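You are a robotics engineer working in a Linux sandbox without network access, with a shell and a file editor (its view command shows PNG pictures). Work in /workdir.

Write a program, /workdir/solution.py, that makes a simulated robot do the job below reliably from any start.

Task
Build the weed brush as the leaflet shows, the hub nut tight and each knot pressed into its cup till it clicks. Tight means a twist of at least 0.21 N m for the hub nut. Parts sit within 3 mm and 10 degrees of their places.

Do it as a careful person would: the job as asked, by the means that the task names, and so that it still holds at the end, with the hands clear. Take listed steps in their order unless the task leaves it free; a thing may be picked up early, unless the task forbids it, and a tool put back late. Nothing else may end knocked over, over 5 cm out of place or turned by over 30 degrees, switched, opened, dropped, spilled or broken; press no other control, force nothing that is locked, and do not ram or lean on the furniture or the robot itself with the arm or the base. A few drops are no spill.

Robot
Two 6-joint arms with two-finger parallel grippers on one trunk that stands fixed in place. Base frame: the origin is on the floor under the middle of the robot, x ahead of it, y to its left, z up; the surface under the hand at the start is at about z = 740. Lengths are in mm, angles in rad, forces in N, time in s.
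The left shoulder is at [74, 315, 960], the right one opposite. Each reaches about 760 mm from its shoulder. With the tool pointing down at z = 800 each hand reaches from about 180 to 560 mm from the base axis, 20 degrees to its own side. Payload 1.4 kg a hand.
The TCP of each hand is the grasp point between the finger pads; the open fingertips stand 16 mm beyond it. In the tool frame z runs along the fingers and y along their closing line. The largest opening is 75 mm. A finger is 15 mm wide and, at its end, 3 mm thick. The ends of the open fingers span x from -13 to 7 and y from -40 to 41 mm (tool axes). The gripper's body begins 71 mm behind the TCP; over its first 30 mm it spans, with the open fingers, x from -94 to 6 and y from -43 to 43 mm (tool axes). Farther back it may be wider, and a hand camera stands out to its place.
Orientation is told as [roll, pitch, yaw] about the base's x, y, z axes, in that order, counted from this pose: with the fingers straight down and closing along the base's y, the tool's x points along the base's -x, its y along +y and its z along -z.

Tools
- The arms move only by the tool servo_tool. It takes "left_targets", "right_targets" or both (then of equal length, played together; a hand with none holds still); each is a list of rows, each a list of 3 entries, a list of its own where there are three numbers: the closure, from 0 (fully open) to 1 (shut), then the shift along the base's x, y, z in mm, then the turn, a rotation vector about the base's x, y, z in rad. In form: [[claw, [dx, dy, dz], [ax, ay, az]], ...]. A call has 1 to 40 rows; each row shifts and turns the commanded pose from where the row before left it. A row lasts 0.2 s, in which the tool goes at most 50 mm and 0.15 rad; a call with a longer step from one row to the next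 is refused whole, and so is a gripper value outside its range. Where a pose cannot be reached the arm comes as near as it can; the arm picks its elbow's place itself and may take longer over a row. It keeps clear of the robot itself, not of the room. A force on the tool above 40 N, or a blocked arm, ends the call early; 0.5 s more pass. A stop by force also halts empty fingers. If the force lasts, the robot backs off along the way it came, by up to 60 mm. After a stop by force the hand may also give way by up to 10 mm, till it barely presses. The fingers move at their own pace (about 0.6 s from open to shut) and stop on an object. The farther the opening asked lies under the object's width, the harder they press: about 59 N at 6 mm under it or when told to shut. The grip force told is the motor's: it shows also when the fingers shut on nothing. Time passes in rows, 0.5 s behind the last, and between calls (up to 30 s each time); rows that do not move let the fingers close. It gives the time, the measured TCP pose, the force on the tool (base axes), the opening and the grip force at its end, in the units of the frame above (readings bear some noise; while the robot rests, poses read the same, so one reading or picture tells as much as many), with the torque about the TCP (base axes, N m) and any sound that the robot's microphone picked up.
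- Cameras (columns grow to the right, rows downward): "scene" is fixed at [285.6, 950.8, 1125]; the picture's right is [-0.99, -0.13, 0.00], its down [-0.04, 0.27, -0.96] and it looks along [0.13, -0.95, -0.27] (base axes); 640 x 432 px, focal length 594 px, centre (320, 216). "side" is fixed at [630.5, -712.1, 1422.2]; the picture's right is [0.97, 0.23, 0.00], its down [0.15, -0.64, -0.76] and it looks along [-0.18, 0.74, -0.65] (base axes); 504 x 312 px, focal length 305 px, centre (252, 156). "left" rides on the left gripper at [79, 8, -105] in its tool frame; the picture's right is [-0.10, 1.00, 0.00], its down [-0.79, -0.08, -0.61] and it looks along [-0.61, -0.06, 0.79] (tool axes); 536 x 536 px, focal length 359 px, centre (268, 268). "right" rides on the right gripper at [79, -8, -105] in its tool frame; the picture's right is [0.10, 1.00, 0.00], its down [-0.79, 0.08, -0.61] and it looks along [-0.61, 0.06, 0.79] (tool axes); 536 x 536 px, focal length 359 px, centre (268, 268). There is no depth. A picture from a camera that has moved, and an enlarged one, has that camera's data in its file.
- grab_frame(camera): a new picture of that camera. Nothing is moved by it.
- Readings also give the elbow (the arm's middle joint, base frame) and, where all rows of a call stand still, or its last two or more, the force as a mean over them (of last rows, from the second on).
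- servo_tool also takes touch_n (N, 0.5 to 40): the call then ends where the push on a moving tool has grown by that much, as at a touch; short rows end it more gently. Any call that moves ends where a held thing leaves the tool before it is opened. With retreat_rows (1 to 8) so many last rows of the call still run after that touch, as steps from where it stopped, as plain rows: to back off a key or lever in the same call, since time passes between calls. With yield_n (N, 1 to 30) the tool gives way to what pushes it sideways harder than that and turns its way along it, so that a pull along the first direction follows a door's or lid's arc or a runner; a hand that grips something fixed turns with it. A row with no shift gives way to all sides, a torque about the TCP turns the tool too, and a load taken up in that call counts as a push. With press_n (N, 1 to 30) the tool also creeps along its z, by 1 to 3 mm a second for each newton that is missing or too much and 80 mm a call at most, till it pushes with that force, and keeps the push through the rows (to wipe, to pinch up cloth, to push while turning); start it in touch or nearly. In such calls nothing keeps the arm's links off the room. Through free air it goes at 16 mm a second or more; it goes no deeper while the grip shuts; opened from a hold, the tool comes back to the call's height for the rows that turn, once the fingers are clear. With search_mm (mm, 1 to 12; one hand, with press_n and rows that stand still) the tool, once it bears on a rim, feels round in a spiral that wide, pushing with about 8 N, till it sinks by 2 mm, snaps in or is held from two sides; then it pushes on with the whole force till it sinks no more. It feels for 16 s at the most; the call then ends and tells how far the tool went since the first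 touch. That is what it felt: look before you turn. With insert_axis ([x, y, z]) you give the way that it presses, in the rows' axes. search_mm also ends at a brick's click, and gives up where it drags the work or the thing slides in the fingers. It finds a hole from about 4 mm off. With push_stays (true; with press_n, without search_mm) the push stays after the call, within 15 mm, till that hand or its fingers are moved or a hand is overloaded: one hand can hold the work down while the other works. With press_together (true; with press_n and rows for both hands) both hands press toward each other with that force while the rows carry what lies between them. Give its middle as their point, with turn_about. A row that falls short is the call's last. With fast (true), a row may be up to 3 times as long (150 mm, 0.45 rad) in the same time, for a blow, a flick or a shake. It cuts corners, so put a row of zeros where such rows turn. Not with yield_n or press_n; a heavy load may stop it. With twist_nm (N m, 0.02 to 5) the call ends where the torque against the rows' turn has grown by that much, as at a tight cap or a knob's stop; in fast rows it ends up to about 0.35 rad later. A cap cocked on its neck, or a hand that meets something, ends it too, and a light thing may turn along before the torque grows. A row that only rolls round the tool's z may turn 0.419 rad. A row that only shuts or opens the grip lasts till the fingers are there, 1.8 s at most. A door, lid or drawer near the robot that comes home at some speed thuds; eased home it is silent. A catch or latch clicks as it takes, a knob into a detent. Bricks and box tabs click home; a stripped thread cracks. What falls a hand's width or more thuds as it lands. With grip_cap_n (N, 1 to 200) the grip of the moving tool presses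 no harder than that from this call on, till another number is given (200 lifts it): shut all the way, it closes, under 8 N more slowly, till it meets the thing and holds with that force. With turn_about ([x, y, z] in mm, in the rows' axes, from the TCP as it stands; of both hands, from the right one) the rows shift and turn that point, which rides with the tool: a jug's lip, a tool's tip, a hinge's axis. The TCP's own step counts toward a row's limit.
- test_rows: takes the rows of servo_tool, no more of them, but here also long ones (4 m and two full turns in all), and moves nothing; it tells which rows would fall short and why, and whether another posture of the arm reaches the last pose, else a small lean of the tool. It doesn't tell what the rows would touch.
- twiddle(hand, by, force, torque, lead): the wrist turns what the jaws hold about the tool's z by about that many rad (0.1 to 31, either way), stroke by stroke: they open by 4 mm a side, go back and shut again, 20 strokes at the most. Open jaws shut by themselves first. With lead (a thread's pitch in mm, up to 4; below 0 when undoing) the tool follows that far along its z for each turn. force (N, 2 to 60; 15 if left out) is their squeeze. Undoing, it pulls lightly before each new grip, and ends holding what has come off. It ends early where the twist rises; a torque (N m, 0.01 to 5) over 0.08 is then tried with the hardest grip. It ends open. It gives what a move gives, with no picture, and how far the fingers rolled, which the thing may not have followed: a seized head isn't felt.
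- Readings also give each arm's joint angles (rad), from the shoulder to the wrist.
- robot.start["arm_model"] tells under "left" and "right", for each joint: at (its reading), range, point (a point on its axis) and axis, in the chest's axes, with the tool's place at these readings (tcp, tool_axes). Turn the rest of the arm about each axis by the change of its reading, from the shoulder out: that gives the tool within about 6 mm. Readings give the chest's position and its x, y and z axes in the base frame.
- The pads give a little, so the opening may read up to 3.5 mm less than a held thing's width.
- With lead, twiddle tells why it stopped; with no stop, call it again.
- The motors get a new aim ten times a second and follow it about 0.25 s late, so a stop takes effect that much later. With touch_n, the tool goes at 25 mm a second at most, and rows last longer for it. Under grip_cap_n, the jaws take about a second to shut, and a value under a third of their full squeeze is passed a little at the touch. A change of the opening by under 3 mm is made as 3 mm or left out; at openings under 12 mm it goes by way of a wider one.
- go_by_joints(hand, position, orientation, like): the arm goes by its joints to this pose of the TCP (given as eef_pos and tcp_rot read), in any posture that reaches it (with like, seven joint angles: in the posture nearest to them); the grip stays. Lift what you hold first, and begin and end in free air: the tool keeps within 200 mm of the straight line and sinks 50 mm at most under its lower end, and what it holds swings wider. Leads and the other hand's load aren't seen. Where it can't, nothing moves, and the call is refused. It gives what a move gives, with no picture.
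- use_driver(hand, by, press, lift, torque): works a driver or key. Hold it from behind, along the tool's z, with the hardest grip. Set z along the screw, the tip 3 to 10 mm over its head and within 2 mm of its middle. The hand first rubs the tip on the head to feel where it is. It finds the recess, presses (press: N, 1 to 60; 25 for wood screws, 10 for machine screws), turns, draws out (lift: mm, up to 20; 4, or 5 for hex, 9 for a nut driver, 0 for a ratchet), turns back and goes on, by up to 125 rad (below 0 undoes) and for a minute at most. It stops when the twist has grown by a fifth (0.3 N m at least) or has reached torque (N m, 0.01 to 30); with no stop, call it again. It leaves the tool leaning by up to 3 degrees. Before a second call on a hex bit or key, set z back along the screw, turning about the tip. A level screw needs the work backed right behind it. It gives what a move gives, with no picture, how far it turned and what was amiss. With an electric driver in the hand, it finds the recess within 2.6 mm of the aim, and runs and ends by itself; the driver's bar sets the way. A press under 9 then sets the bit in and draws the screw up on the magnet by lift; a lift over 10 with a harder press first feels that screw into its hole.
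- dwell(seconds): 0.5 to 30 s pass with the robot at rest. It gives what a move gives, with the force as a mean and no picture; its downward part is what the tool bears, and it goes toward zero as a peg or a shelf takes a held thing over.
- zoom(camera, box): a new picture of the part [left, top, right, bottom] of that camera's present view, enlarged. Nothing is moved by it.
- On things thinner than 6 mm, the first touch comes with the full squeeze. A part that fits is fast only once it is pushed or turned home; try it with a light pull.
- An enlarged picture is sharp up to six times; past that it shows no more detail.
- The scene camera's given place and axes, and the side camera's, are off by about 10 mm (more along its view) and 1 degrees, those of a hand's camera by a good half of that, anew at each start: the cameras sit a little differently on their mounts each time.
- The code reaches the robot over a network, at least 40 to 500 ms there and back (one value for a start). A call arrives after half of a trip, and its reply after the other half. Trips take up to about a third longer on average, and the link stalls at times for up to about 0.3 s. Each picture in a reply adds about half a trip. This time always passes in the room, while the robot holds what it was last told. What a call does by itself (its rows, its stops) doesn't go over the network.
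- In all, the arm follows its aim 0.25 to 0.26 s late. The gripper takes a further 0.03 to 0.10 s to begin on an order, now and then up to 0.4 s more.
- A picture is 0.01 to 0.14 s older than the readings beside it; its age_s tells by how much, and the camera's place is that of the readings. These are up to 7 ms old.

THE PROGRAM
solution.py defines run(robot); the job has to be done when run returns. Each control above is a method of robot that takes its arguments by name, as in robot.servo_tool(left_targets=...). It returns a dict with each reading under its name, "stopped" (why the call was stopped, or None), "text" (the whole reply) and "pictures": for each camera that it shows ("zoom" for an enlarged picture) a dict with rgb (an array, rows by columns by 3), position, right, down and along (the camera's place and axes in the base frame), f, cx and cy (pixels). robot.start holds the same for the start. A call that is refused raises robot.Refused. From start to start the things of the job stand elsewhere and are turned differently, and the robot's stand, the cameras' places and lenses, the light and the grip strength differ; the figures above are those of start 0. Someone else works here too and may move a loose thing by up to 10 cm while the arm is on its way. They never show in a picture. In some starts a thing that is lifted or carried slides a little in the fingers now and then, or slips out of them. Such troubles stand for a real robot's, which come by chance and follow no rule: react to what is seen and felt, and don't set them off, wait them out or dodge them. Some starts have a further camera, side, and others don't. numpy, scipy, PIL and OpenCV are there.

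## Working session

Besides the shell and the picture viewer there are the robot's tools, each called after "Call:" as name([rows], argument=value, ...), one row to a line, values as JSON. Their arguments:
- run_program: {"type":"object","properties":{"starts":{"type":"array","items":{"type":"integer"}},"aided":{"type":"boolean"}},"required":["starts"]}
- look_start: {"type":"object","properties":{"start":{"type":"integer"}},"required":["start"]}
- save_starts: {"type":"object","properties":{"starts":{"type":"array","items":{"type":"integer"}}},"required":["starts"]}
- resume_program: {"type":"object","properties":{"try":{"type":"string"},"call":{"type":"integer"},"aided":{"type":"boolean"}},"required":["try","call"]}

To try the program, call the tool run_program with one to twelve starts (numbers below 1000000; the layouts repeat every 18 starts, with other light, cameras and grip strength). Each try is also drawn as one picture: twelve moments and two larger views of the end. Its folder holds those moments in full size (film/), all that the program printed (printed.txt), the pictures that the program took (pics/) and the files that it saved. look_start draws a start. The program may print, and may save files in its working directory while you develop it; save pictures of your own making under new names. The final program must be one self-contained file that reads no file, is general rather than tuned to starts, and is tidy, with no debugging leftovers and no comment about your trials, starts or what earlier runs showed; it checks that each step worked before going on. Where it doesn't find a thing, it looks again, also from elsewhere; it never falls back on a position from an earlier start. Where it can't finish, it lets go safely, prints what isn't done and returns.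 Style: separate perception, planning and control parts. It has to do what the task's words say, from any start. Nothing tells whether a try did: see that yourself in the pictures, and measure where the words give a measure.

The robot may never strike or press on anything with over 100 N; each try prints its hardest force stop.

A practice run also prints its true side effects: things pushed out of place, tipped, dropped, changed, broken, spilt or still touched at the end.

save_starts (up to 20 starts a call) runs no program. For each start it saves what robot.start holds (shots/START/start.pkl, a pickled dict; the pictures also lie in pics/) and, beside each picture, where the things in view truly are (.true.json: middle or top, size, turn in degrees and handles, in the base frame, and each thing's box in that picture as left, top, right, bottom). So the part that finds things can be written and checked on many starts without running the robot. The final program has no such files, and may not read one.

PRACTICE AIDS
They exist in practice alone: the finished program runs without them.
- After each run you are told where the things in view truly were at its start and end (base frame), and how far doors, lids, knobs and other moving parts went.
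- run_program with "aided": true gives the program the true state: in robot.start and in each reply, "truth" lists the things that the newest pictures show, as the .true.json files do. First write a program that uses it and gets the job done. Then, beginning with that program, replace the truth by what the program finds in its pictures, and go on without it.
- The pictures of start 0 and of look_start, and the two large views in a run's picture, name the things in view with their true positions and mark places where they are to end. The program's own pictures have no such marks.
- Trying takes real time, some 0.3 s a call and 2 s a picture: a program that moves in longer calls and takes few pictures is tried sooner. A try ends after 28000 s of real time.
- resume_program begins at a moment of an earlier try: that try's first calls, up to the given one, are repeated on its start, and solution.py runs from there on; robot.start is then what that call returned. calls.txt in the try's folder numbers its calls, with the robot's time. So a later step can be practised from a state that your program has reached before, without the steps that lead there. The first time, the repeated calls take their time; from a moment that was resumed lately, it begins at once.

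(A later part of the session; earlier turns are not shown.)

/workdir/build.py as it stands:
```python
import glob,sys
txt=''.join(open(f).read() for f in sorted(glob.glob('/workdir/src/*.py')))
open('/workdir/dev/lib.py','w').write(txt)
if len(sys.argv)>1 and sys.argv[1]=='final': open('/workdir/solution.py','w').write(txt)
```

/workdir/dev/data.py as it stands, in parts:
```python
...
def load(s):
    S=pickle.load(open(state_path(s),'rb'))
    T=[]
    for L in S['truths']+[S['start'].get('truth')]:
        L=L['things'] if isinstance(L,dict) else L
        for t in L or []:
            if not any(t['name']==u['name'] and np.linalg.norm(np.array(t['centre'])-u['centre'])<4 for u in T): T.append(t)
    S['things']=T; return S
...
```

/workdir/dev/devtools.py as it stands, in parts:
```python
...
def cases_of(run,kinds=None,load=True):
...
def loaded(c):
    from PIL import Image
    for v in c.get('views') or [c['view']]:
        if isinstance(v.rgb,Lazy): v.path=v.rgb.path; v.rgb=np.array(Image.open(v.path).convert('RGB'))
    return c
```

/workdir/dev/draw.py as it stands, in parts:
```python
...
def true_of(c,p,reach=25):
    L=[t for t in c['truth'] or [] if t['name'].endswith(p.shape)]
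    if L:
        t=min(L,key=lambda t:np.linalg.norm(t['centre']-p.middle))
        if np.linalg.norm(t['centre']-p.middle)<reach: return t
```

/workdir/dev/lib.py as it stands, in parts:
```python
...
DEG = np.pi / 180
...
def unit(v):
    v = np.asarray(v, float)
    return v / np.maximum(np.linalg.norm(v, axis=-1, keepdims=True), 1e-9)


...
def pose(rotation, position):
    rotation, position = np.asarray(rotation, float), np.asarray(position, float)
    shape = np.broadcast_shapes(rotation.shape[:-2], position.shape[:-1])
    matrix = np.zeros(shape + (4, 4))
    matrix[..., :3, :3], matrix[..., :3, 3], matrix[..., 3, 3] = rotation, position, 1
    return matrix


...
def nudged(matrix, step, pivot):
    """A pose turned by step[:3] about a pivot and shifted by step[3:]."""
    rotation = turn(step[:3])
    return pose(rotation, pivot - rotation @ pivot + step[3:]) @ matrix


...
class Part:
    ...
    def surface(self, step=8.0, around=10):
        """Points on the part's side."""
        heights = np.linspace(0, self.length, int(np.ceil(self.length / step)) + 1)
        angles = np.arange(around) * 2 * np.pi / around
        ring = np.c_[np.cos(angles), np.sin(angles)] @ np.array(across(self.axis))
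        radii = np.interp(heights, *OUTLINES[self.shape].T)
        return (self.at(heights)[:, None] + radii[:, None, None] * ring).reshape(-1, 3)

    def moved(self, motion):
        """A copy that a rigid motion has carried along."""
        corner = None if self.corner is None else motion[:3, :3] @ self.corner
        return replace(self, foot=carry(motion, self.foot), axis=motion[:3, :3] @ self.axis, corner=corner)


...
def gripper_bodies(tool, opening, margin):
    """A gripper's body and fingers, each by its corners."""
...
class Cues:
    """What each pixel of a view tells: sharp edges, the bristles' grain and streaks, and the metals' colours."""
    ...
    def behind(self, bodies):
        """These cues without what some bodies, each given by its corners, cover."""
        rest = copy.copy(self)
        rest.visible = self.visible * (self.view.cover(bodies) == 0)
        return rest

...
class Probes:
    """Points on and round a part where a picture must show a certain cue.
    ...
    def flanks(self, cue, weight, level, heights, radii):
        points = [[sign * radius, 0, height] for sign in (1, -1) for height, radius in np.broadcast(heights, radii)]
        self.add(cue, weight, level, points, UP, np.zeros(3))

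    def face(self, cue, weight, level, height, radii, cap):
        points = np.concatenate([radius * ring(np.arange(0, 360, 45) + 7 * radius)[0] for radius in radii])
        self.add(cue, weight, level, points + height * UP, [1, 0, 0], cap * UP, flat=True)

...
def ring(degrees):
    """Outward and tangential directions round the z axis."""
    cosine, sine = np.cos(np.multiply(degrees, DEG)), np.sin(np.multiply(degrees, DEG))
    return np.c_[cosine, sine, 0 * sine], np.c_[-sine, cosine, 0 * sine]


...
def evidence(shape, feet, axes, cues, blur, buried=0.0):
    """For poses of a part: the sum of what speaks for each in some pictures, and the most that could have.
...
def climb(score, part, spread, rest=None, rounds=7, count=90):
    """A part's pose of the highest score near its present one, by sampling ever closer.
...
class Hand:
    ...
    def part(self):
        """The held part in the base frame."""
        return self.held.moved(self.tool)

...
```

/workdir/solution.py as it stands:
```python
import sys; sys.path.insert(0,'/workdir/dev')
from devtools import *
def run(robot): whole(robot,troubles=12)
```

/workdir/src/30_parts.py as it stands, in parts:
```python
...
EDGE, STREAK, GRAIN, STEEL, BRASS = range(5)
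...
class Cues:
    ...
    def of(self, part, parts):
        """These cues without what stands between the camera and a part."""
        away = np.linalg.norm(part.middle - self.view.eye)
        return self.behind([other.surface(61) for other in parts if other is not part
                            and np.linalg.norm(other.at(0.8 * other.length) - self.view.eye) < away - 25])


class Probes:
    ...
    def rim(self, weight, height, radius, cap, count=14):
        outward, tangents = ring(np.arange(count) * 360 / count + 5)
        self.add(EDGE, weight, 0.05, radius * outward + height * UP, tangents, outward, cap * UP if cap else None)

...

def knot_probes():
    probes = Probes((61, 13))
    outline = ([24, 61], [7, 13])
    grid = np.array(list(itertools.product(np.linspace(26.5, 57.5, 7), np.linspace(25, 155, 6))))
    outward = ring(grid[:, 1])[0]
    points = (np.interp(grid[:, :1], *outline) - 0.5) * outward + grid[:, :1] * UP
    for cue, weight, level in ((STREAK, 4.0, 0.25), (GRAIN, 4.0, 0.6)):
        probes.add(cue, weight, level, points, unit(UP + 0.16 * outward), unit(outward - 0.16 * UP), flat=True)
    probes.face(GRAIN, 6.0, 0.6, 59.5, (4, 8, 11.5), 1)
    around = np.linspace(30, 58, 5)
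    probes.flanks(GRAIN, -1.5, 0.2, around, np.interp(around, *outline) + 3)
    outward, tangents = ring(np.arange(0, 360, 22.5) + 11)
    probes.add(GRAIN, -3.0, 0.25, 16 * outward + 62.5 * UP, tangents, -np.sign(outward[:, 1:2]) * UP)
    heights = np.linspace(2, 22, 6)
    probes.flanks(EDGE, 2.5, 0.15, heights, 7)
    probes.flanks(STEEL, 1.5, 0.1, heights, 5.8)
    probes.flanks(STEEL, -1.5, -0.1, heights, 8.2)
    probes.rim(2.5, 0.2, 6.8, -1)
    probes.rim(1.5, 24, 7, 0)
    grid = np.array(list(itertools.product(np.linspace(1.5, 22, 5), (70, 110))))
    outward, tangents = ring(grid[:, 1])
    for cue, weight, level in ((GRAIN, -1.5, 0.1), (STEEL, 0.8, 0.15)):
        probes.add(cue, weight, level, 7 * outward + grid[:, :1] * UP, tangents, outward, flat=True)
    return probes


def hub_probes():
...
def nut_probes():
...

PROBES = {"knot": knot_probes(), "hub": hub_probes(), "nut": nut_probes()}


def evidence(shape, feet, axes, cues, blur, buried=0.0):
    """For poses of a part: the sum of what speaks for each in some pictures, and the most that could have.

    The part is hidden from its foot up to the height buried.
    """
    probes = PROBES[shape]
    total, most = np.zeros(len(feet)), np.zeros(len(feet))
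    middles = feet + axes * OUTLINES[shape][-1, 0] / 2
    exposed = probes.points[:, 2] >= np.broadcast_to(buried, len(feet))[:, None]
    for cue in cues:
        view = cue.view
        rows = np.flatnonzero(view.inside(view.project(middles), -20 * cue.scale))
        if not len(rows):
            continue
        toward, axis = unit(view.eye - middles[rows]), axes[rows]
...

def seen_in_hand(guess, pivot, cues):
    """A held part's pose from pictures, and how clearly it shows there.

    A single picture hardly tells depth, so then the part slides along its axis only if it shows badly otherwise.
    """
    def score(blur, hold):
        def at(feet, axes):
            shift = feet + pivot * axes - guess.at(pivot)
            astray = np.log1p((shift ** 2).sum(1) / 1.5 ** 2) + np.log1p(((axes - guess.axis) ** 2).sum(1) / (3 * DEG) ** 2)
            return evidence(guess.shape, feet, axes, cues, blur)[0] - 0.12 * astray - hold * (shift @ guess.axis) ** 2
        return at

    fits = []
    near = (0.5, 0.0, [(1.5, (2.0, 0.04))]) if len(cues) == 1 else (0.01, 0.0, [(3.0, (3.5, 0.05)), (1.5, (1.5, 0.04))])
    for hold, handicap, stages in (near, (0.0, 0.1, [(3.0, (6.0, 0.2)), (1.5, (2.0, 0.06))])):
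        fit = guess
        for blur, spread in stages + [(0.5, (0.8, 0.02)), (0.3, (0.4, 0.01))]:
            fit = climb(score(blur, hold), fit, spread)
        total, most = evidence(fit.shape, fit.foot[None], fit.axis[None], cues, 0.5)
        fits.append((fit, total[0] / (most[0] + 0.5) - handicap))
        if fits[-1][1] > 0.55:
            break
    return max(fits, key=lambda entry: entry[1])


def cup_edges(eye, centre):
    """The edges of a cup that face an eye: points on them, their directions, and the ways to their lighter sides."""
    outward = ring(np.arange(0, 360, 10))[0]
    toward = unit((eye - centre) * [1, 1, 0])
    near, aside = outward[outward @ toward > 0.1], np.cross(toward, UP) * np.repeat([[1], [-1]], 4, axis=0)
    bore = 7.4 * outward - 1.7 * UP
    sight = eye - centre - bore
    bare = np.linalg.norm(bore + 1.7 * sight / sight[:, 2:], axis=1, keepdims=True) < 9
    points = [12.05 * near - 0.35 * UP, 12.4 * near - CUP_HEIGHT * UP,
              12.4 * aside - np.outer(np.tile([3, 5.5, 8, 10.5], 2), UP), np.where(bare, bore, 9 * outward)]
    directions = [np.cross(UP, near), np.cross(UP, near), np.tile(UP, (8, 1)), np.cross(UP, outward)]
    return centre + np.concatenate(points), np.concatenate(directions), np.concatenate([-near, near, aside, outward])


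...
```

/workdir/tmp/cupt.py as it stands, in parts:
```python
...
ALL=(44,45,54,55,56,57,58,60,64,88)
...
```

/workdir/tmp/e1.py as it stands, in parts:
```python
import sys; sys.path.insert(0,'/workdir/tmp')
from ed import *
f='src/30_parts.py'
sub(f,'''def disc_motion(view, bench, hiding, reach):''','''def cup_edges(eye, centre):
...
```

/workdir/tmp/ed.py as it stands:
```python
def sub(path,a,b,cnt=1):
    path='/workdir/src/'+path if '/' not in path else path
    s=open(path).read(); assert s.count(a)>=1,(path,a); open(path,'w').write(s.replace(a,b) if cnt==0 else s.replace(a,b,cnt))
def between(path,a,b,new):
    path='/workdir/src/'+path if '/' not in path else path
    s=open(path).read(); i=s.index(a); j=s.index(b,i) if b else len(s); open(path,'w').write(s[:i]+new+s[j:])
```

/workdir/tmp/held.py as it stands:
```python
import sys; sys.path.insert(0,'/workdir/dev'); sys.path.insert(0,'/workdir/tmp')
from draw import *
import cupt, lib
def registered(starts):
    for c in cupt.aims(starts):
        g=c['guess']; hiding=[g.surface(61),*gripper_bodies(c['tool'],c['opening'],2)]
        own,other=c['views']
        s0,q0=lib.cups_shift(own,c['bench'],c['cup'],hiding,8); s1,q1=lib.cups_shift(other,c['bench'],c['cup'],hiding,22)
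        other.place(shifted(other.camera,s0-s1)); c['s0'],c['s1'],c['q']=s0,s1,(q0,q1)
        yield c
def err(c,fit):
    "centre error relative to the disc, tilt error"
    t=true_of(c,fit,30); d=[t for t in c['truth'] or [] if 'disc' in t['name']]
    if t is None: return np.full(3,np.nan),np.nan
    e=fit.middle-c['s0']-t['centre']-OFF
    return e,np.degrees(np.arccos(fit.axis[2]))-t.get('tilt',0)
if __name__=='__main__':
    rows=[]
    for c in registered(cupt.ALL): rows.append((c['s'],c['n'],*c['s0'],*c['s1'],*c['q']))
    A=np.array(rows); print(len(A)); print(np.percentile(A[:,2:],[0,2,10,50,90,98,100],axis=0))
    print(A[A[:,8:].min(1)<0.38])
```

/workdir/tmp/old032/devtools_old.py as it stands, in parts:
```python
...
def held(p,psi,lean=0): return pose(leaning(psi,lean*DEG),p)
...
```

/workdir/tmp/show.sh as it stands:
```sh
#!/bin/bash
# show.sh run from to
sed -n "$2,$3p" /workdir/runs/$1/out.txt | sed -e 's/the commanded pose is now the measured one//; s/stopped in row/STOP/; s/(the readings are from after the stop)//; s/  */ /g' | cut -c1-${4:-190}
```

```bash
cd /workdir; cat > tmp/held2.py <<'EOF'
from held import *
import itertools
def held_probes(steel=0.0,edge=4.0,neg=1.0,streak=4.0):
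    probes = Probes((61, 13))
    outline = ([24, 61], [7, 13])
    grid = np.array(list(itertools.product(np.linspace(26.5, 57.5, 7), np.linspace(25, 155, 6))))
    outward = ring(grid[:, 1])[0]
    points = (np.interp(grid[:, :1], *outline) - 0.5) * outward + grid[:, :1] * UP
    for cue, weight, level in ((STREAK, streak, 0.25), (GRAIN, 4.0, 0.6)):
        probes.add(cue, weight, level, points, unit(UP + 0.16 * outward), unit(outward - 0.16 * UP), flat=True)
    probes.face(GRAIN, 6.0, 0.6, 59.5, (4, 8, 11.5), 1)
    around = np.linspace(30, 58, 5)
    probes.flanks(GRAIN, -1.5*neg, 0.2, around, np.interp(around, *outline) + 3)
    outward, tangents = ring(np.arange(0, 360, 22.5) + 11)
    probes.add(GRAIN, -3.0*neg, 0.25, 16 * outward + 62.5 * UP, tangents, -np.sign(outward[:, 1:2]) * UP)
    heights = np.linspace(2, 22, 9)
    probes.flanks(EDGE, edge, 0.15, heights, 7)
    if steel:
        probes.flanks(STEEL, 1.5*steel, 0.1, heights, 5.8)
        probes.flanks(STEEL, -1.5*steel, -0.1, heights, 8.2)
    probes.rim(edge, 0.2, 6.8, -1,24)
    probes.rim(0.6*edge, 24, 7, 0,24)
    grid = np.array(list(itertools.product(np.linspace(1.5, 22, 5), (70, 110))))
    outward, tangents = ring(grid[:, 1])
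    probes.add(GRAIN,-1.5,0.1, 7 * outward + grid[:, :1] * UP, tangents, outward, flat=True)
    return probes
def fits_of(guess,pivot,cues,prior=0.12):
    def score(blur, hold):
        def at(feet, axes):
            shift = feet + pivot * axes - guess.at(pivot)
            astray = np.log1p((shift ** 2).sum(1) / 1.5 ** 2) + np.log1p(((axes - guess.axis) ** 2).sum(1) / (3 * DEG) ** 2)
            return evidence(guess.shape, feet, axes, cues, blur)[0] - prior * astray - hold * (shift @ guess.axis) ** 2
        return at
    out=[]
    near = (0.5, [(1.5, (2.0, 0.04))]) if len(cues) == 1 else (0.01, [(3.0, (3.5, 0.05)), (1.5, (1.5, 0.04))])
    for hold, stages in (near, (0.0, [(3.0, (6.0, 0.2)), (1.5, (2.0, 0.06))]),(0.01,[(1.5,(1.5,0.03))])):
        fit = guess
        for blur, spread in stages + [(0.5, (0.8, 0.02)), (0.3, (0.4, 0.01))]:
            fit = climb(score(blur, hold), fit, spread)
        total, most = evidence(fit.shape, fit.foot[None], fit.axis[None], cues, 0.5)
        out.append((fit, total[0] / (most[0] + 0.5),total[0],most[0]))
    return out
def grown(part,by=1.5):
    s=part.surface(12); 
    h=(s-part.foot)@part.axis; return s+by*unit(s-part.at(h))+np.outer(h>55,by*part.axis)
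def masked(c,g,cue):
    away=np.linalg.norm(g.at(20)-cue.view.eye)
    return cue.behind([grown(o.moved(pose(np.eye(3),c['s0']))) for o in c['bench'].parts if np.linalg.norm(o.at(0.8*o.length)-cue.view.eye)<away-10])
if __name__=='__main__':
    base=lib.PROBES['knot']; V={'old':base,'nosteel':held_probes(),'half':held_probes(0.5)}
    res=[]; part=int(sys.argv[1])
    for c in registered(cupt.ALL[part::2]):
        g=c['guess']
        if g.shape!='knot': continue
        hiding=gripper_bodies(c['tool'],c['opening'],2)
        cues=[Cues(v,g.middle).behind([] if k==0 else hiding) for k,v in enumerate(c['views'])]
        mc=[masked(c,g,q) for q in cues]
        r=dict(s=c['s'],n=c['n'],guess=g,s0=c['s0'],cup=c['cup'],truth=true_of(c,g,30))
        for name,P,cs in (('old',base,cues),('mask',base,mc),('nosteel',V['nosteel'],mc),('half',V['half'],mc)):
            lib.PROBES['knot']=P; r[name]=fits_of(g,c['seat'].height,cs)
        res.append(r)
    pickle.dump(res,open(f'tmp/held2_{part}.pkl','wb'))
EOF
time (./py tmp/held2.py 0 & ./py tmp/held2.py 1; wait)
cat > tmp/held3.py <<'EOF'
from held import *
R=sum((pickle.load(open(f'tmp/held2_{k}.pkl','rb')) for k in (0,1)),[])
R=[r for r in R if r['truth']]; print(len(R))
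def E(r,f):
    t=r['truth']; return f.middle-r['s0']-t['centre']-OFF, np.degrees(np.arccos(f.axis[2]))-t.get('tilt',0)
def line(name,fs,qs=None):
    e=np.array([E(r,f)[0] for r,f in zip(R,fs)]); e-=np.median(e,0); t=np.abs([E(r,f)[1] for r,f in zip(R,fs)])
    d=np.linalg.norm(e[:,:2],axis=1)
    print(f'{name:12s} xy',np.percentile(d,[50,90,97,100]).round(1),'z',np.percentile(abs(e[:,2]),[50,90,97,100]).round(1),'tilt',np.percentile(t,[50,90,97,100]).round(1),'n>3mm',(d>3).sum(),'n>5deg',(t>5).sum(),'q',None if qs is None else np.percentile(qs,[0,3,10,50]).round(2))
line('guess',[r['guess'] for r in R])
for name in [k for k in R[0] if isinstance(R[0][k],list)]:
    for k in range(3): line(name+str(k),[r[name][k][0] for r in R],[r[name][k][1] for r in R])
EOF
./py tmp/held3.py
```

```text
158
guess        xy [1.6 3.  3.8 5.3] z [0.9 1.9 2.6 4.5] tilt [0.9 2.9 4.  5.8] n>3mm 15 n>5deg 1 q None
old0         xy [1.  2.1 3.  8.2] z [0.3 0.7 1.4 3. ] tilt [ 0.7  1.8 11.6 22.8] n>3mm 5 n>5deg 8 q [0.16 0.3  0.37 0.66]
old1         xy [ 1.   2.2  4.6 13.4] z [0.3 0.7 1.3 5.3] tilt [ 0.7  2.3 18.2 35.5] n>3mm 8 n>5deg 12 q [0.16 0.32 0.39 0.66]
old2         xy [1.  2.  2.3 2.5] z [0.3 0.6 0.8 1.6] tilt [0.7 1.6 2.  3.7] n>3mm 0 n>5deg 0 q [0.05 0.25 0.37 0.66]
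mask0        xy [1.  2.  2.3 6.9] z [0.3 0.6 1.  4.7] tilt [ 0.7  1.7  3.3 17. ] n>3mm 4 n>5deg 3 q [0.27 0.35 0.41 0.66]
mask1        xy [1.  2.2 5.6 9.8] z [0.3 0.7 1.4 5.3] tilt [ 0.8  2.4 15.8 35.5] n>3mm 11 n>5deg 13 q [0.27 0.36 0.4  0.66]
mask2        xy [1.  2.  2.3 2.4] z [0.3 0.6 0.7 1.6] tilt [0.7 1.6 1.8 4.8] n>3mm 0 n>5deg 0 q [0.29 0.35 0.4  0.66]
nosteel0     xy [1.  1.9 2.2 2.7] z [0.3 0.6 0.8 1.2] tilt [0.8 1.7 2.1 5.9] n>3mm 0 n>5deg 2 q [0.87 0.94 0.99 1.11]
nosteel1     xy [1.  1.9 2.2 2.4] z [0.3 0.6 0.8 1.7] tilt [0.8 1.7 2.3 5.9] n>3mm 0 n>5deg 1 q [0.86 0.94 0.99 1.11]
nosteel2     xy [1.  1.9 2.2 2.6] z [0.3 0.6 0.7 1.2] tilt [0.8 1.7 2.  5.9] n>3mm 0 n>5deg 2 q [0.87 0.94 0.99 1.11]
half0        xy [1.  2.  2.2 2.7] z [0.3 0.6 0.8 1.2] tilt [0.8 1.7 2.  3.7] n>3mm 0 n>5deg 0 q [0.75 0.82 0.87 0.99]
half1        xy [1.  1.9 2.2 2.3] z [0.3 0.6 0.8 1.4] tilt [0.8 1.7 2.  3.7] n>3mm 0 n>5deg 0 q [0.75 0.82 0.87 0.99]
half2        xy [1.  2.  2.2 2.7] z [0.3 0.6 0.8 1.3] tilt [0.8 1.6 2.  3.7] n>3mm 0 n>5deg 0 q [0.74 0.82 0.87 0.99]
real	3m24.912s
user	5m21.016s
sys	0m4.933s
```

```bash
cd /workdir; cat > tmp/e2.py <<'EOF'
import sys; sys.path.insert(0,'/workdir/tmp')
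from ed import *
f='src/30_parts.py'
sub(f,'''def knot_probes():
''','''def knot_probes(edges, steel):
    """edges and steel weigh the ferrule's outline and its colour."""
''')
sub(f,'''    probes.flanks(EDGE, 2.5, 0.15, heights, 7)
    probes.flanks(STEEL, 1.5, 0.1, heights, 5.8)
    probes.flanks(STEEL, -1.5, -0.1, heights, 8.2)
    probes.rim(2.5, 0.2, 6.8, -1)
    probes.rim(1.5, 24, 7, 0)
''','''    probes.flanks(EDGE, edges, 0.15, heights, 7)
    probes.flanks(STEEL, steel, 0.1, heights, 5.8)
    probes.flanks(STEEL, -steel, -0.1, heights, 8.2)
    probes.rim(edges, 0.2, 6.8, -1)
    probes.rim(0.6 * edges, 24, 7, 0)
''')
sub(f,'(STEEL, 0.8, 0.15)','(STEEL, 0.53 * steel, 0.15)')
sub(f,'''PROBES = {"knot": knot_probes(), "hub": hub_probes(), "nut": nut_probes()}


def evidence(shape, feet, axes, cues, blur, buried=0.0):''','''PROBES = {"knot": knot_probes(2.5, 1.5), "hub": hub_probes(), "nut": nut_probes()}
# In the air a ferrule mirrors the disc, so its colour tells little.
HELD_PROBES = {**PROBES, "knot": knot_probes(4.0, 0.3)}


def evidence(shape, feet, axes, cues, blur, buried=0.0, table=PROBES):''')
sub(f,'    probes = PROBES[shape]\n','    probes = table[shape]\n')
EOF
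python3 tmp/e2.py; python3 build.py
cat > tmp/held4.py <<'EOF'
from held2 import *
part=int(sys.argv[1]); base=lib.PROBES['knot']; H=lib.HELD_PROBES['knot']; res=[]; one=[]
for c in registered(cupt.ALL[part::2]):
    g=c['guess']
    if g.shape!='knot': continue
    hiding=gripper_bodies(c['tool'],c['opening'],2)
    cues=[Cues(v,g.middle).behind([] if k==0 else hiding) for k,v in enumerate(c['views'])]
    r=dict(s=c['s'],n=c['n'],guess=g,s0=c['s0'],cup=c['cup'],truth=true_of(c,g,30))
    lib.PROBES['knot']=H
    r['H']=fits_of(g,c['seat'].height,[masked(c,g,q) for q in cues])
    r['Hof']=fits_of(g,c['seat'].height,[q.of(g,c['bench'].parts) for q in cues])
    res.append(r)
pickle.dump(res,open(f'tmp/held2_{part}b.pkl','wb'))
for s in cupt.ALL[part::2]:
    for c in cases_of(f'032_start{s}',['held'],load=False):
        if len(c['views'])!=1: continue
        loaded(c); g=c['held'].moved(c['tool']); cues=[Cues(c['views'][0],g.middle).behind(gripper_bodies(c['tool'],c['opening'],2))]
        r=dict(s=s,n=c['n'],guess=g,s0=np.zeros(3),truth=true_of(c,g,30),seat=c['seat'].height,eye=c['views'][0].eye)
        for name,P in (('old',base),('H',H)):
            lib.PROBES['knot']=P; r[name]=fits_of(g,c['seat'].height,cues)
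        one.append(r)
pickle.dump(one,open(f'tmp/held2_{part}one.pkl','wb'))
EOF
time (./py tmp/held4.py 0 & ./py tmp/held4.py 1; wait)
sed -i "s/held2_{k}.pkl/held2_{k}{sys.argv[1]}.pkl/" tmp/held3.py; ./py tmp/held3.py b; ./py tmp/held3.py one
```

```text
158
guess        xy [1.6 3.  3.8 5.3] z [0.9 1.9 2.6 4.5] tilt [0.9 2.9 4.  5.8] n>3mm 15 n>5deg 1 q None
H0           xy [1.  1.9 2.3 2.7] z [0.3 0.6 0.7 1. ] tilt [0.8 1.7 2.1 5.9] n>3mm 0 n>5deg 2 q [0.8  0.87 0.92 1.04]
H1           xy [1.  1.9 2.3 2.6] z [0.3 0.6 0.7 1. ] tilt [0.8 1.7 2.1 5.8] n>3mm 0 n>5deg 2 q [0.8  0.87 0.92 1.04]
H2           xy [1.  1.9 2.2 2.6] z [0.3 0.6 0.8 1.7] tilt [0.8 1.6 2.3 5.5] n>3mm 0 n>5deg 1 q [0.78 0.87 0.91 1.04]
Hof0         xy [1.  1.9 2.2 2.6] z [0.3 0.6 0.7 1. ] tilt [0.8 1.7 2.1 5.3] n>3mm 0 n>5deg 1 q [0.73 0.86 0.91 1.03]
Hof1         xy [1.  1.9 2.2 2.6] z [0.3 0.6 0.7 1.1] tilt [0.8 1.7 2.1 5.5] n>3mm 0 n>5deg 1 q [0.74 0.86 0.91 1.03]
Hof2         xy [1.  1.9 2.2 2.7] z [0.3 0.6 0.7 1. ] tilt [0.8 1.6 2.  5.5] n>3mm 0 n>5deg 1 q [0.74 0.86 0.91 1.03]
118
guess        xy [1.2 2.9 3.7 4.1] z [ 0.6  1.7  3.1 10.1] tilt [ 0.6  2.3  6.4 30.1] n>3mm 12 n>5deg 5 q None
old0         xy [1.5 3.4 4.4 5.4] z [0.9 2.4 3.3 6.1] tilt [ 1.1  3.3  5.3 20.1] n>3mm 14 n>5deg 5 q [0.14 0.42 0.47 0.74]
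old1         xy [1.5 4.1 7.5 9.5] z [ 0.8  2.   5.  11.1] tilt [1.1 2.9 3.8 5.7] n>3mm 19 n>5deg 1 q [0.17 0.33 0.42 0.75]
old2         xy [1.5 2.9 3.3 4.5] z [0.8 1.7 3.3 4.7] tilt [ 1.1  3.1  5.5 22.7] n>3mm 9 n>5deg 5 q [0.19 0.42 0.47 0.74]
H0           xy [1.6 4.  5.  6.4] z [1.  2.7 3.5 8.3] tilt [ 1.1  3.1  5.2 21.9] n>3mm 24 n>5deg 4 q [0.43 0.48 0.54 0.81]
H1           xy [ 1.9  4.8  7.7 11.9] z [1.  2.9 6.1 7.6] tilt [ 1.3  3.4  5.4 22.4] n>3mm 33 n>5deg 6 q [0.36 0.41 0.54 0.79]
H2           xy [1.5 3.1 3.8 5.5] z [0.9 1.9 3.4 5.3] tilt [ 1.2  3.   3.8 21.8] n>3mm 13 n>5deg 3 q [0.43 0.5  0.55 0.81]
real	2m47.684s
user	4m34.586s
sys	0m4.057s
```

```bash
cd /workdir; cat > tmp/e3.py <<'EOF'
import sys; sys.path.insert(0,'/workdir/tmp')
from ed import *
f='src/30_parts.py'
between(f,'def seen_in_hand(','def cup_edges(','''def slipped(part, pivot, closing):
    """Feet and axes of the poses to which a part may have slid and turned between pads that close along a line."""
    angle, along, aside = (grid.reshape(-1, 1) for grid in np.meshgrid(
        np.arange(-60, 61, 6) * DEG, np.arange(-12, 13, 4), np.arange(-6, 7, 3)))
    axes = np.cos(angle) * part.axis + np.sin(angle) * np.cross(closing, part.axis)
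    return part.at(pivot) + (along - pivot) * axes + aside * np.cross(closing, axes), axes


def seen_in_hand(guess, pivot, closing, cues):
    """A held part's pose from pictures, and how clearly it shows there; pivot is the height at which it is held.

    A single picture hardly tells depth, so then the guess counts along the line of sight.
    """
    depth = 0.3 * unit(guess.middle - cues[0].view.eye) * (len(cues) == 1)

    def score(blur, feet, axes):
        shift = feet + pivot * axes - guess.at(pivot)
        astray = np.log1p((shift ** 2).sum(1) / 1.5 ** 2) + np.log1p(((axes - guess.axis) ** 2).sum(1) / (3 * DEG) ** 2)
        total = evidence(guess.shape, feet, axes, cues, blur, table=HELD_PROBES)[0]
        return total - 0.12 * astray - np.log1p((shift @ depth) ** 2)

    def fitted(part):
        for blur, spread in ((3.0, (3.0, 0.05)), (1.5, (1.5, 0.04)), (0.5, (0.8, 0.02)), (0.3, (0.4, 0.01)))[2 - len(cues):]:
            part = climb(functools.partial(score, blur), part, spread)
        total, most = evidence(part.shape, part.foot[None], part.axis[None], cues, 0.5, table=HELD_PROBES)
        return part, total[0] / (most[0] + 0.5)

    fits = [fitted(guess)]
    if fits[0][1] < 0.8:
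        feet, axes = slipped(guess, pivot, closing)
        best = score(2.0, feet, axes).argmax()
        fits.append(fitted(replace(guess, foot=feet[best], axis=axes[best])))
    return fits[-1] if fits[-1][1] > fits[0][1] + 0.1 else fits[0]


''')
EOF
python3 tmp/e3.py; python3 build.py
cat > tmp/held5.py <<'EOF'
from held import *
part=int(sys.argv[1]); one=[]; two=[]
for s in cupt.ALL[part::2]:
    for c in cases_of(f'032_start{s}',['held'],load=False):
        if len(c['views'])!=1: continue
        loaded(c); g=c['held'].moved(c['tool']); cues=[Cues(c['views'][0],g.middle).behind(gripper_bodies(c['tool'],c['opening'],2)).of(g,c['bench'].parts)]
        r=dict(s=s,n=c['n'],guess=g,s0=np.zeros(3),truth=true_of(c,g,30),seat=c['seat'].height,eye=c['views'][0].eye)
        r['new']=[lib.seen_in_hand(g,c['seat'].height,c['tool'][:3,1],cues)]*3
        # a wrong guess: turned by 25 deg and slid by 5 mm
        y=c['tool'][:3,1]; sg=(-1)**len(one); w=g.moved(nudged(np.eye(4),np.r_[sg*25*DEG*y,5*g.axis*(-1)**(len(one)//2)],g.at(c['seat'].height)))
        r['wrong']=[lib.seen_in_hand(w,c['seat'].height,y,cues)]*3
        one.append(r)
pickle.dump(one,open(f'tmp/held2_{part}one.pkl','wb'))
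for c in registered(cupt.ALL[part::2]):
    g=c['guess']; hiding=gripper_bodies(c['tool'],c['opening'],2)
    cues=[Cues(v,g.middle).behind([] if k==0 else hiding).of(g,c['bench'].parts) for k,v in enumerate(c['views'])]
    r=dict(s=c['s'],n=c['n'],guess=g,s0=c['s0'],cup=c['cup'],truth=true_of(c,g,30)); y=c['tool'][:3,1]
    r['new']=[lib.seen_in_hand(g,c['seat'].height,y,cues)]*3
    sg=(-1)**len(two); w=g.moved(nudged(np.eye(4),np.r_[sg*(20*DEG if g.shape=='knot' else 12*DEG)*y,4*g.axis*(-1)**(len(two)//2)],g.at(c['seat'].height)))
    r['wrong']=[lib.seen_in_hand(w,c['seat'].height,y,cues)]*3
    two.append(r)
pickle.dump([r for r in two if r['guess'].shape=='knot'],open(f'tmp/held2_{part}b.pkl','wb'))
pickle.dump([r for r in two if r['guess'].shape!='knot'],open(f'tmp/held2_{part}hub.pkl','wb'))
EOF
sed -i 's/for k in range(3): line/for k in range(1): line/' tmp/held3.py
time (./py tmp/held5.py 0 & ./py tmp/held5.py 1; wait); for k in one b hub; do ./py tmp/held3.py $k; done
```

```text
118
guess        xy [1.2 2.9 3.7 4.1] z [ 0.6  1.7  3.1 10.1] tilt [ 0.6  2.3  6.4 30.1] n>3mm 12 n>5deg 5 q None
new0         xy [1.4 2.7 3.8 5.5] z [0.9 1.6 2.5 4.1] tilt [ 1.3  3.3  5.  12.8] n>3mm 9 n>5deg 4 q [0.43 0.49 0.58 0.83]
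wrong0       xy [ 3.   7.6  9.6 13.7] z [ 2.4  5.8  7.5 10.1] tilt [ 3.  18.3 24.8 32.1] n>3mm 58 n>5deg 41 q [0.37 0.47 0.55 0.8 ]
158
guess        xy [1.6 3.  3.8 5.3] z [0.9 1.9 2.6 4.5] tilt [0.9 2.9 4.  5.8] n>3mm 15 n>5deg 1 q None
new0         xy [1.  1.9 2.3 2.6] z [0.3 0.6 0.7 1. ] tilt [0.8 1.7 2.1 5.7] n>3mm 0 n>5deg 1 q [0.74 0.86 0.91 1.03]
wrong0       xy [1.  1.9 2.3 2.9] z [0.3 0.6 0.7 1. ] tilt [0.9 2.1 3.7 6.8] n>3mm 0 n>5deg 3 q [0.74 0.86 0.92 1.03]
46
guess        xy [1.  1.9 2.  2.2] z [0.4 1.1 1.3 1.9] tilt [0.3 0.6 0.7 1.4] n>3mm 0 n>5deg 0 q None
new0         xy [1.1 1.9 2.6 3.6] z [0.3 0.7 1.  1.1] tilt [1.  1.7 2.1 2.3] n>3mm 1 n>5deg 0 q [0.45 0.59 0.71 0.83]
wrong0       xy [1.1 3.5 6.4 7.7] z [ 0.3  1.5  5.9 10.8] tilt [ 1.2  2.2 24.2 29.4] n>3mm 6 n>5deg 4 q [0.4  0.45 0.67 0.83]
real	2m7.987s
user	3m36.294s
sys	0m4.834s
```

```bash
cd /workdir; cat > tmp/e4.py <<'EOF'
import sys; sys.path.insert(0,'/workdir/tmp')
from ed import *
f='src/30_parts.py'
between(f,'def seen_in_hand(','    def fitted(part)','''def seen_in_hand(guess, pivot, closing, cues):
    """A held part's pose from pictures, and how clearly it shows there; pivot is the height at which it is held."""
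    def score(blur, feet, axes):
        shift = np.linalg.norm(feet + pivot * axes - guess.at(pivot), axis=1) / 1.5
        tilt = np.linalg.norm(axes - guess.axis, axis=1) / (3 * DEG)
        total = evidence(guess.shape, feet, axes, cues, blur, table=HELD_PROBES)[0]
        return total - 0.25 * np.log1p(shift ** 2) - 0.12 * np.log1p(tilt ** 2)

''')
sub(f,"(0.3, (0.4, 0.01)))[2 - len(cues):]:","(0.3, (0.4, 0.01))):")
EOF
python3 tmp/e4.py; for n in $(grep -n "does not click" runs/032_start64/out.txt | grep '!!!' | cut -d: -f1); do tmp/show.sh 032_start64 $((n-20)) $n 170; echo; done; grep -n "===== 14\|===== 15\|===== 13" runs/032_start44/out.txt
```

```text
 #455 t=909.7 r[9] p=[602.0, -58.2, 849.0] F=[1.0, 0.1, 0.9] Mz=-0.01 w=22.4 
 #456 t=913.8 l[17] p=[550.2, 66.3, 959.3] F=[1.4, -0.1, -0.2] Mz=0.0 w=74.9 
 #457 zoom right
 #458 zoom left
 disc (array([555. , 29.3]), -0.12) []
 disc None []
 inhand q 0.48 dfoot [ 3.94 3.3 -1.23] dtop [ 2.37 0.84 -1.28] brown knot [609.53 -57.39 816.85] ax=[-0.02 -0.04 1. ] tilt=2.4 | ERR [ 4.7 3.6 -1.6] tilt=1 yaw=-76.0 brow
 #459 t=916.1 r[4] p=[599.7, -57.0, 845.3] F=[-1.4, -0.2, 0.5] Mz=0.03 w=22.4 
 off [1.4 0.9 3.1] 0.7 elbow 55
 #460 t=918.1 r[7] p=[599.4, -57.4, 831.4] F=[1.0, -0.3, 1.4] Mz=0.01 w=22.4 
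 height 9.3 foot off [1.47 0.61] axis [-0.01 -0. 1. ]
 #461 t=920.2 r[7] p=[599.4, -57.8, 830.4] F=[-0.6, -0.5, 3.8] Mz=-0.01 w=22.4 
 height 8.3 foot off [ 1.29 -0.02] axis [-0. 0. 1.]
 #462 t=921.8 r[5] p=[602.5, -56.5, 829.2] F=[-2.2, -0.9, 5.7] Mz=0.0 w=22.4 
 #463 t=924.6 r[8] p=[613.2, -51.9, 831.4] F=[-0.3, 0.1, -0.2] Mz=-0.03 w=22.4 STOP 8 (right hand): the arm was blocked; 
 #464 t=928.1 r[12] p=[619.7, -50.2, 826.3] F=[-1.1, -0.9, -0.1] Mz=-0.01 w=22.0 STOP 12 (right hand): the arm was blocked; 
 #465 t=931.8 r[13] p=[626.3, -47.1, 824.8] F=[-3.2, -1.8, 0.3] Mz=0.0 w=22.0 STOP 13 (right hand): the arm was blocked; 
 #466 t=935.7 r[14] p=[636.9, -41.3, 824.4] F=[-2.8, -0.8, 1.0] Mz=-0.04 w=22.0 STOP 14 (right hand): the arm was blocked; 
 #467 t=938.0 r[8] p=[600.3, -59.6, 829.5] F=[0.9, 0.3, -0.3] Mz=0.02 w=22.0 
 height 7.3 foot off [1.13 0.12] axis [0. 0. 1.]
!!! the brown knot does not click ['_run_code', '<module>', 'run', 'whole', 'go_on', 'persist', 'fit_knot', 'press_home']

 #808 t=1554.8 l[10] p=[645.1, 82.6, 842.0] F=[0.7, 0.8, -0.6] Mz=-0.04 w=23.2 
 off [ 2.7 -0.5 2.4] 0.9 elbow 63
 #809 zoom left
 #810 zoom right
 disc None []
 disc None []
 inhand q 0.19 dfoot [13.18 -1.37 -2.45] dtop [ 6.84 -4.39 -2.95] black knot [656.18 75.67 818.76] ax=[-0.12 -0.05 0.99] tilt=7.4
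 #811 t=1557.2 l[4] p=[640.0, 83.1, 829.0] F=[-0.4, -0.2, 0.2] Mz=-0.01 w=23.2 
 off [-2.3 -0. -1.7] 0.4 elbow 65
 #812 t=1559.0 l[6] p=[645.2, 81.3, 823.6] F=[-1.6, 1.2, 0.4] Mz=-0.02 w=23.2 
 height 13.1 foot off [ 3.21 -2.49] axis [-0.01 0.01 1. ]
 #813 t=1561.4 l[8] p=[643.4, 83.5, 815.1] F=[-0.4, -0.1, 2.5] Mz=0.02 w=23.2 
 height 4.4 foot off [1.05 0.6 ] axis [ 0. -0. 1.]
 #814 t=1563.0 l[5] p=[643.5, 82.7, 813.7] F=[-1.7, 0.0, 7.1] Mz=0.02 w=23.2 
 #815 t=1566.0 l[9] p=[645.2, 81.3, 815.1] F=[-1.4, 0.9, 3.3] Mz=0.03 w=23.2 STOP 9 (left hand): the arm was blocked; 
 #816 t=1569.7 l[13] p=[645.2, 81.4, 814.5] F=[-2.2, 1.1, 0.5] Mz=-0.02 w=23.2 STOP 13 (left hand): the arm was blocked; 
 #817 t=1573.1 l[14] p=[645.5, 82.2, 814.0] F=[-3.3, 1.5, -0.1] Mz=-0.01 w=23.2 STOP 14 (left hand): the arm was blocked; 
 #818 t=1576.2 l[15] p=[645.5, 81.9, 812.2] F=[-3.6, 1.3, 1.6] Mz=-0.03 w=23.2 STOP 13 (left hand): the arm was blocked; 
 #819 t=1578.2 l[7] p=[652.5, 79.7, 832.8] F=[0.1, -0.7, -0.5] Mz=0.02 w=23.2 
 height 22.6 foot off [12.6 -3.05] axis [-0.04 0.01 1. ]
!!! the black knot does not click ['_run_code', '<module>', 'run', 'whole', 'go_on', 'persist', 'fit_knot', 'press_home']

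1240:===== 13 press in brown knot 4
1463:===== 14 press in brown knot 5
1517:===== 15 press in brown knot 6
```

```bash
cd /workdir; n=$(grep -n "===== 6 " runs/032_start57/out.txt | cut -d: -f1); tmp/show.sh 032_start57 $((n-24)) $n 170; cat tmp/r6.py | head -40
```

```text
 take True 22.8 part in tool [1.12 0.29 7.22] [-0.58 -0. -0.81]
 #348 t=783.9 r[3] p=[409.4, -224.1, 822.2] F=[0.2, -0.3, -1.7] Mz=0.02 w=22.8 
 off [-0.6 -1.1 -0. ] 0.1 elbow 136
ENTER right [556.05 1.61 759.5 ] lean 36
 #349 t=786.9 r[10] p=[554.1, 0.2, 845.9] F=[-3.2, -1.3, 0.0] Mz=0.01 w=22.8 
 #350 t=790.8 l[15] p=[475.6, 124.9, 956.7] F=[0.2, 0.2, -1.4] Mz=0.01 w=74.8 
 #351 zoom right
 #352 zoom left
 disc (array([507. , 29.3]), -0.11) []
 disc (array([507. , 30.5]), 0.05) []
 inhand q 0.68 dfoot [-3.09 -0.16 2.53] dtop [-1.11 -2.84 2.41] white knot [554.5 0.91 820.38] ax=[ 0.04 -0.05 1. ] tilt=3.6 | ERR [-0.3 -1.1 2. ] tilt=2 yaw=-74.0 white 
 #353 t=794.4 r[5] p=[552.6, 2.1, 833.8] F=[-3.0, -2.4, -0.2] Mz=0.0 w=22.8 
 off [-1.6 0.2 -1.7] 0.5 elbow 65
 #354 t=796.5 r[6] p=[554.1, 1.6, 826.5] F=[-0.2, -0.6, 2.5] Mz=0.04 w=22.8 
 height 11.0 foot off [-0.62 0.48] axis [ 0. -0. 1.]
 #355 t=798.7 r[7] p=[551.9, 0.5, 818.1] F=[-0.5, 0.5, 2.5] Mz=0.01 w=22.8 
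 height 2.6 foot off [-2.73 -1.69] axis [0.01 0.01 1. ]
 #356 t=800.5 r[5] p=[553.0, 1.0, 816.8] F=[-1.7, -0.5, 6.0] Mz=0.03 w=22.8 
 #357 t=803.0 r[8] p=[551.7, -0.6, 811.8] F=[-1.8, -0.2, 17.2] Mz=0.03 w=22.6 ['heard: snap']
 #358 t=805.8 r[10] p=[554.5, 0.9, 816.7] F=[-1.2, -0.8, -0.9] Mz=0.0 w=22.6 
 #359 t=807.7 r[2] p=[554.3, 1.3, 816.7] F=[0.4, 0.4, 0.4] Mz=-0.01 w=34.7 
 #360 t=809.4 r[4] p=[528.8, -9.2, 848.4] F=[0.2, 0.5, 0.1] Mz=0.02 w=34.7 
 off [-0.2 -0.8 -4.1] 0.7 elbow 75
SAVED job_360 t=809.4 cpu=55 rss=286 clock=17:30
===== 6 press in white knot 3
import re,glob,numpy as np
np.set_printoptions(precision=1,suppress=True,linewidth=200)
num=lambda s:np.array([float(x) for x in s.split()])
rows=[]
for d in sorted(glob.glob('/workdir/runs/%s_*'%__import__('sys').argv[1])):
    first=False; L=open(d+'/out.txt').read().split('\n')
    for i,l in enumerate(L):
        m=re.match(r'ENTER (\w+) \[(.*?)\] lean (\d+)',l)
        if m: E=m; k=0
        if l.startswith('  inhand'): first=True; k=k+1 if 'E' in dir() else 0; kn='knot' in l
        m=re.match(r'  height (\S+) foot off \[(.*?)\] axis \[(.*?)\]',l)
        if m and first and kn:
            first=False; p=num(E[2]); b=np.array([60,300 if E[1]=='left' else -300]); r=p[:2]-b; R=np.linalg.norm(r); r/=R; e=num(m[2])
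            nxt=' '.join(L[i+1:i+9]); ok='snap' in nxt
            rows.append((int(d[-2:]),k,R,int(E[3]),float(m[1]),e@r,r[0]*e[1]-r[1]*e[0],ok))
A=np.array(rows); print(len(A))
for name,s in(('first',A[A[:,1]==1]),('later',A[A[:,1]>1]),('ok',A[A[:,7]==1]),('bad',A[A[:,7]==0])): print(name,len(s),'ok',s[:,7].mean().round(2),'mean',s[:,4:7].mean(0),'sd',s[:,4:7].std(0),'pct',np.percentile(np.hypot(s[:,5],s[:,6]),[50,80,95]))
print('ok heights',np.percentile(A[A[:,7]==1,4],[0,5,25,50,75,95,100])); print('bad heights',np.sort(A[A[:,7]==0,4]))
```

```bash
cd /workdir; cat > tmp/r7.py <<'EOF'
import re,glob,sys,numpy as np
np.set_printoptions(precision=1,suppress=True,linewidth=200)
rows=[]
for d in sorted(sum((glob.glob(f'/workdir/runs/{r}_*') for r in sys.argv[1:]),[])):
    L=open(d+'/out.txt').read().split('\n'); kn=False
    P=lambda l:np.array([float(x) for x in re.search(r'p=\[(.*?)\]',l)[1].split(',')])
    F=lambda l:np.array([float(x) for x in re.search(r'F=\[(.*?)\]',l)[1].split(',')])
    for i,l in enumerate(L):
        if l.startswith('  inhand'): kn='knot' in l
        m=re.match(r'  height (\S+) foot off',l)
        if m and kn and float(m[1])<8.5 and L[i+1].startswith('    #') and 'p=' in L[i+1] and 'p=' in L[i+2]:
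            j=i-1
            while 'p=' not in L[j]: j-=1
            seq=[]; k=i+1
            while 'p=' in L[k] and len(seq)<6:
                seq.append(L[k]); k+=1
                if 'snap' in seq[-1]: break
            ok='snap' in seq[-1]; h=float(m[1])
            rows.append((int(d.split('start')[1]),i,ok,len(seq),h,h+P(seq[0])[2]-P(L[j])[2],F(seq[0])[2],h+P(seq[1])[2]-P(L[j])[2] if len(seq)>1 else np.nan,np.linalg.norm((P(seq[min(1,len(seq)-1)])-P(L[j]))[:2]),'blocked' in ' '.join(seq)))
A=np.array(rows,float); G=A[A[:,2]==1]
print(len(G),'clicked at stage',np.bincount(G[:,3].astype(int)),'blocked',G[:,9].sum())
print('h',np.percentile(G[:,4],[0,5,50,95,100]),'h5',np.percentile(G[:,5],[0,5,50,90,95,98,100]),'F5',np.percentile(G[:,6],[0,5,50,95,100]),'h17',np.nanpercentile(G[:,7],[0,5,50,95,100]),'lat',np.percentile(G[:,8],[50,90,98,100]))
print(A[(A[:,2]==0)|(A[:,3]>2)|(A[:,5]>5)])
EOF
python3 tmp/r7.py 032; tmp/show.sh 032_start44 1440 1463 170
```

```text
146 clicked at stage [  0   0 146] blocked 17.0
h [0.8 1.5 4.2 7.  7.8] h5 [-1.  -0.1  1.3  1.9  2.   2.5  4.5] F5 [3.6 4.5 6.2 7.8 8.7] h17 [-6.5 -5.2 -2.1  0.6  2.2] lat [1.6 2.8 4.2 5.3]
[[  44.  1449.     0.     6.    -9.8  -11.     8.4  -16.6    3.5    1. ]
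 [  44.  1456.     0.     3.    -7.9  -10.2    3.5   -7.4    8.1    0. ]
 [  54.  1254.     0.     6.    -0.5  -23.3    6.4  -20.     5.7    1. ]
 [  56.  1060.     0.     6.    -2.8   -6.9   -0.6   -7.2   13.1    1. ]
 [  56.  1134.     0.     6.   -34.   -35.1   11.2  -42.9    5.8    1. ]
 [  58.   908.     0.     6.   -22.    -0.5   -0.8  -15.9   19.7    0. ]
 [  58.  1077.     0.     6.     7.2  -10.3    4.5  -14.6   11.1    1. ]
 [  58.  1188.     0.     6.     2.5  -10.3    2.4  -12.9    6.     0. ]
 [  58.  1317.     0.     6.     8.   -10.5    3.9   -7.2    3.4    1. ]
 [  58.  1411.     0.     6.     5.8   -0.3    3.7  -10.     9.4    1. ]
 [  64.   740.     0.     6.     8.3    7.1    5.7    9.3   15.     1. ]
 [  64.  1286.     0.     6.     4.4    3.     7.1    4.4    2.8    1. ]]
 #1007 zoom right
 #1008 zoom left
 disc None []
 disc (array([454.3, 28.3]), 59.14) []
 inhand q 0.21 dfoot [-0.38 7.58 -0.56] dtop [ 3.54 1.06 -1.18] brown knot [512.68 -43.26 817.39] ax=[ 0.05 -0.14 0.99] tilt=8.4 | ERR [ 0.9 -1.3 -1. ] tilt=6 yaw=179.0 b
 #1009 t=2084.4 r[4] p=[506.3, -43.8, 849.7] F=[1.9, 6.9, 1.2] Mz=0.03 w=22.4 
 off [2.1 6.6 7.8] 2.2 elbow 93
 #1010 t=2086.9 r[8] p=[516.4, -49.1, 841.0] F=[1.6, 6.8, 3.6] Mz=0.02 w=22.4 
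 height 19.2 foot off [14.74 1.76] axis [-0.05 -0.01 1. ]
 #1011 t=2089.2 r[7] p=[501.4, -99.5, 809.2] F=[0.4, 1.1, 5.4] Mz=0.01 w=22.4 
 height -9.8 foot off [ -6.29 -57.5 ] axis [0.06 0.15 0.99]
 #1012 t=2091.0 r[5] p=[501.1, -99.8, 808.0] F=[0.9, 0.2, 8.4] Mz=0.0 w=22.4 
 #1013 t=2093.5 r[8] p=[498.4, -101.3, 802.4] F=[-2.8, 1.0, 23.9] Mz=-0.02 w=22.4 
 #1014 t=2095.4 r[5] p=[497.0, -101.9, 796.9] F=[-3.3, 0.8, 26.0] Mz=0.03 w=22.4 
 #1015 t=2097.3 r[5] p=[497.1, -101.2, 795.6] F=[-3.1, 1.2, 28.6] Mz=0.0 w=22.4 
 #1016 t=2098.9 r[5] p=[505.7, -97.9, 809.1] F=[0.2, 1.2, 5.8] Mz=-0.05 w=22.4 STOP 4 (right hand): the arm was blocked; 
 #1017 t=2102.0 r[11] p=[506.7, -81.2, 812.4] F=[1.6, -5.1, -2.6] Mz=-0.06 w=22.4 
 height -7.9 foot off [ 1.92 -36.22] axis [0.01 0.1 1. ]
 #1018 t=2104.1 r[6] p=[506.7, -84.0, 810.1] F=[-0.5, -0.7, 3.5] Mz=-0.01 w=22.4 
 #1019 t=2105.9 r[2] p=[510.5, -88.4, 812.9] F=[-0.1, -0.7, 1.4] Mz=0.01 w=34.3 
 #1020 t=2107.7 r[4] p=[476.5, -89.2, 838.8] F=[1.9, 1.0, -0.7] Mz=0.0 w=34.3 
 off [-11. 4.6 -12.3] 2.6 elbow 100
SAVED job_1020 t=2107.7 cpu=159 rss=289 clock=18:10
===== 14 press in brown knot 5
```

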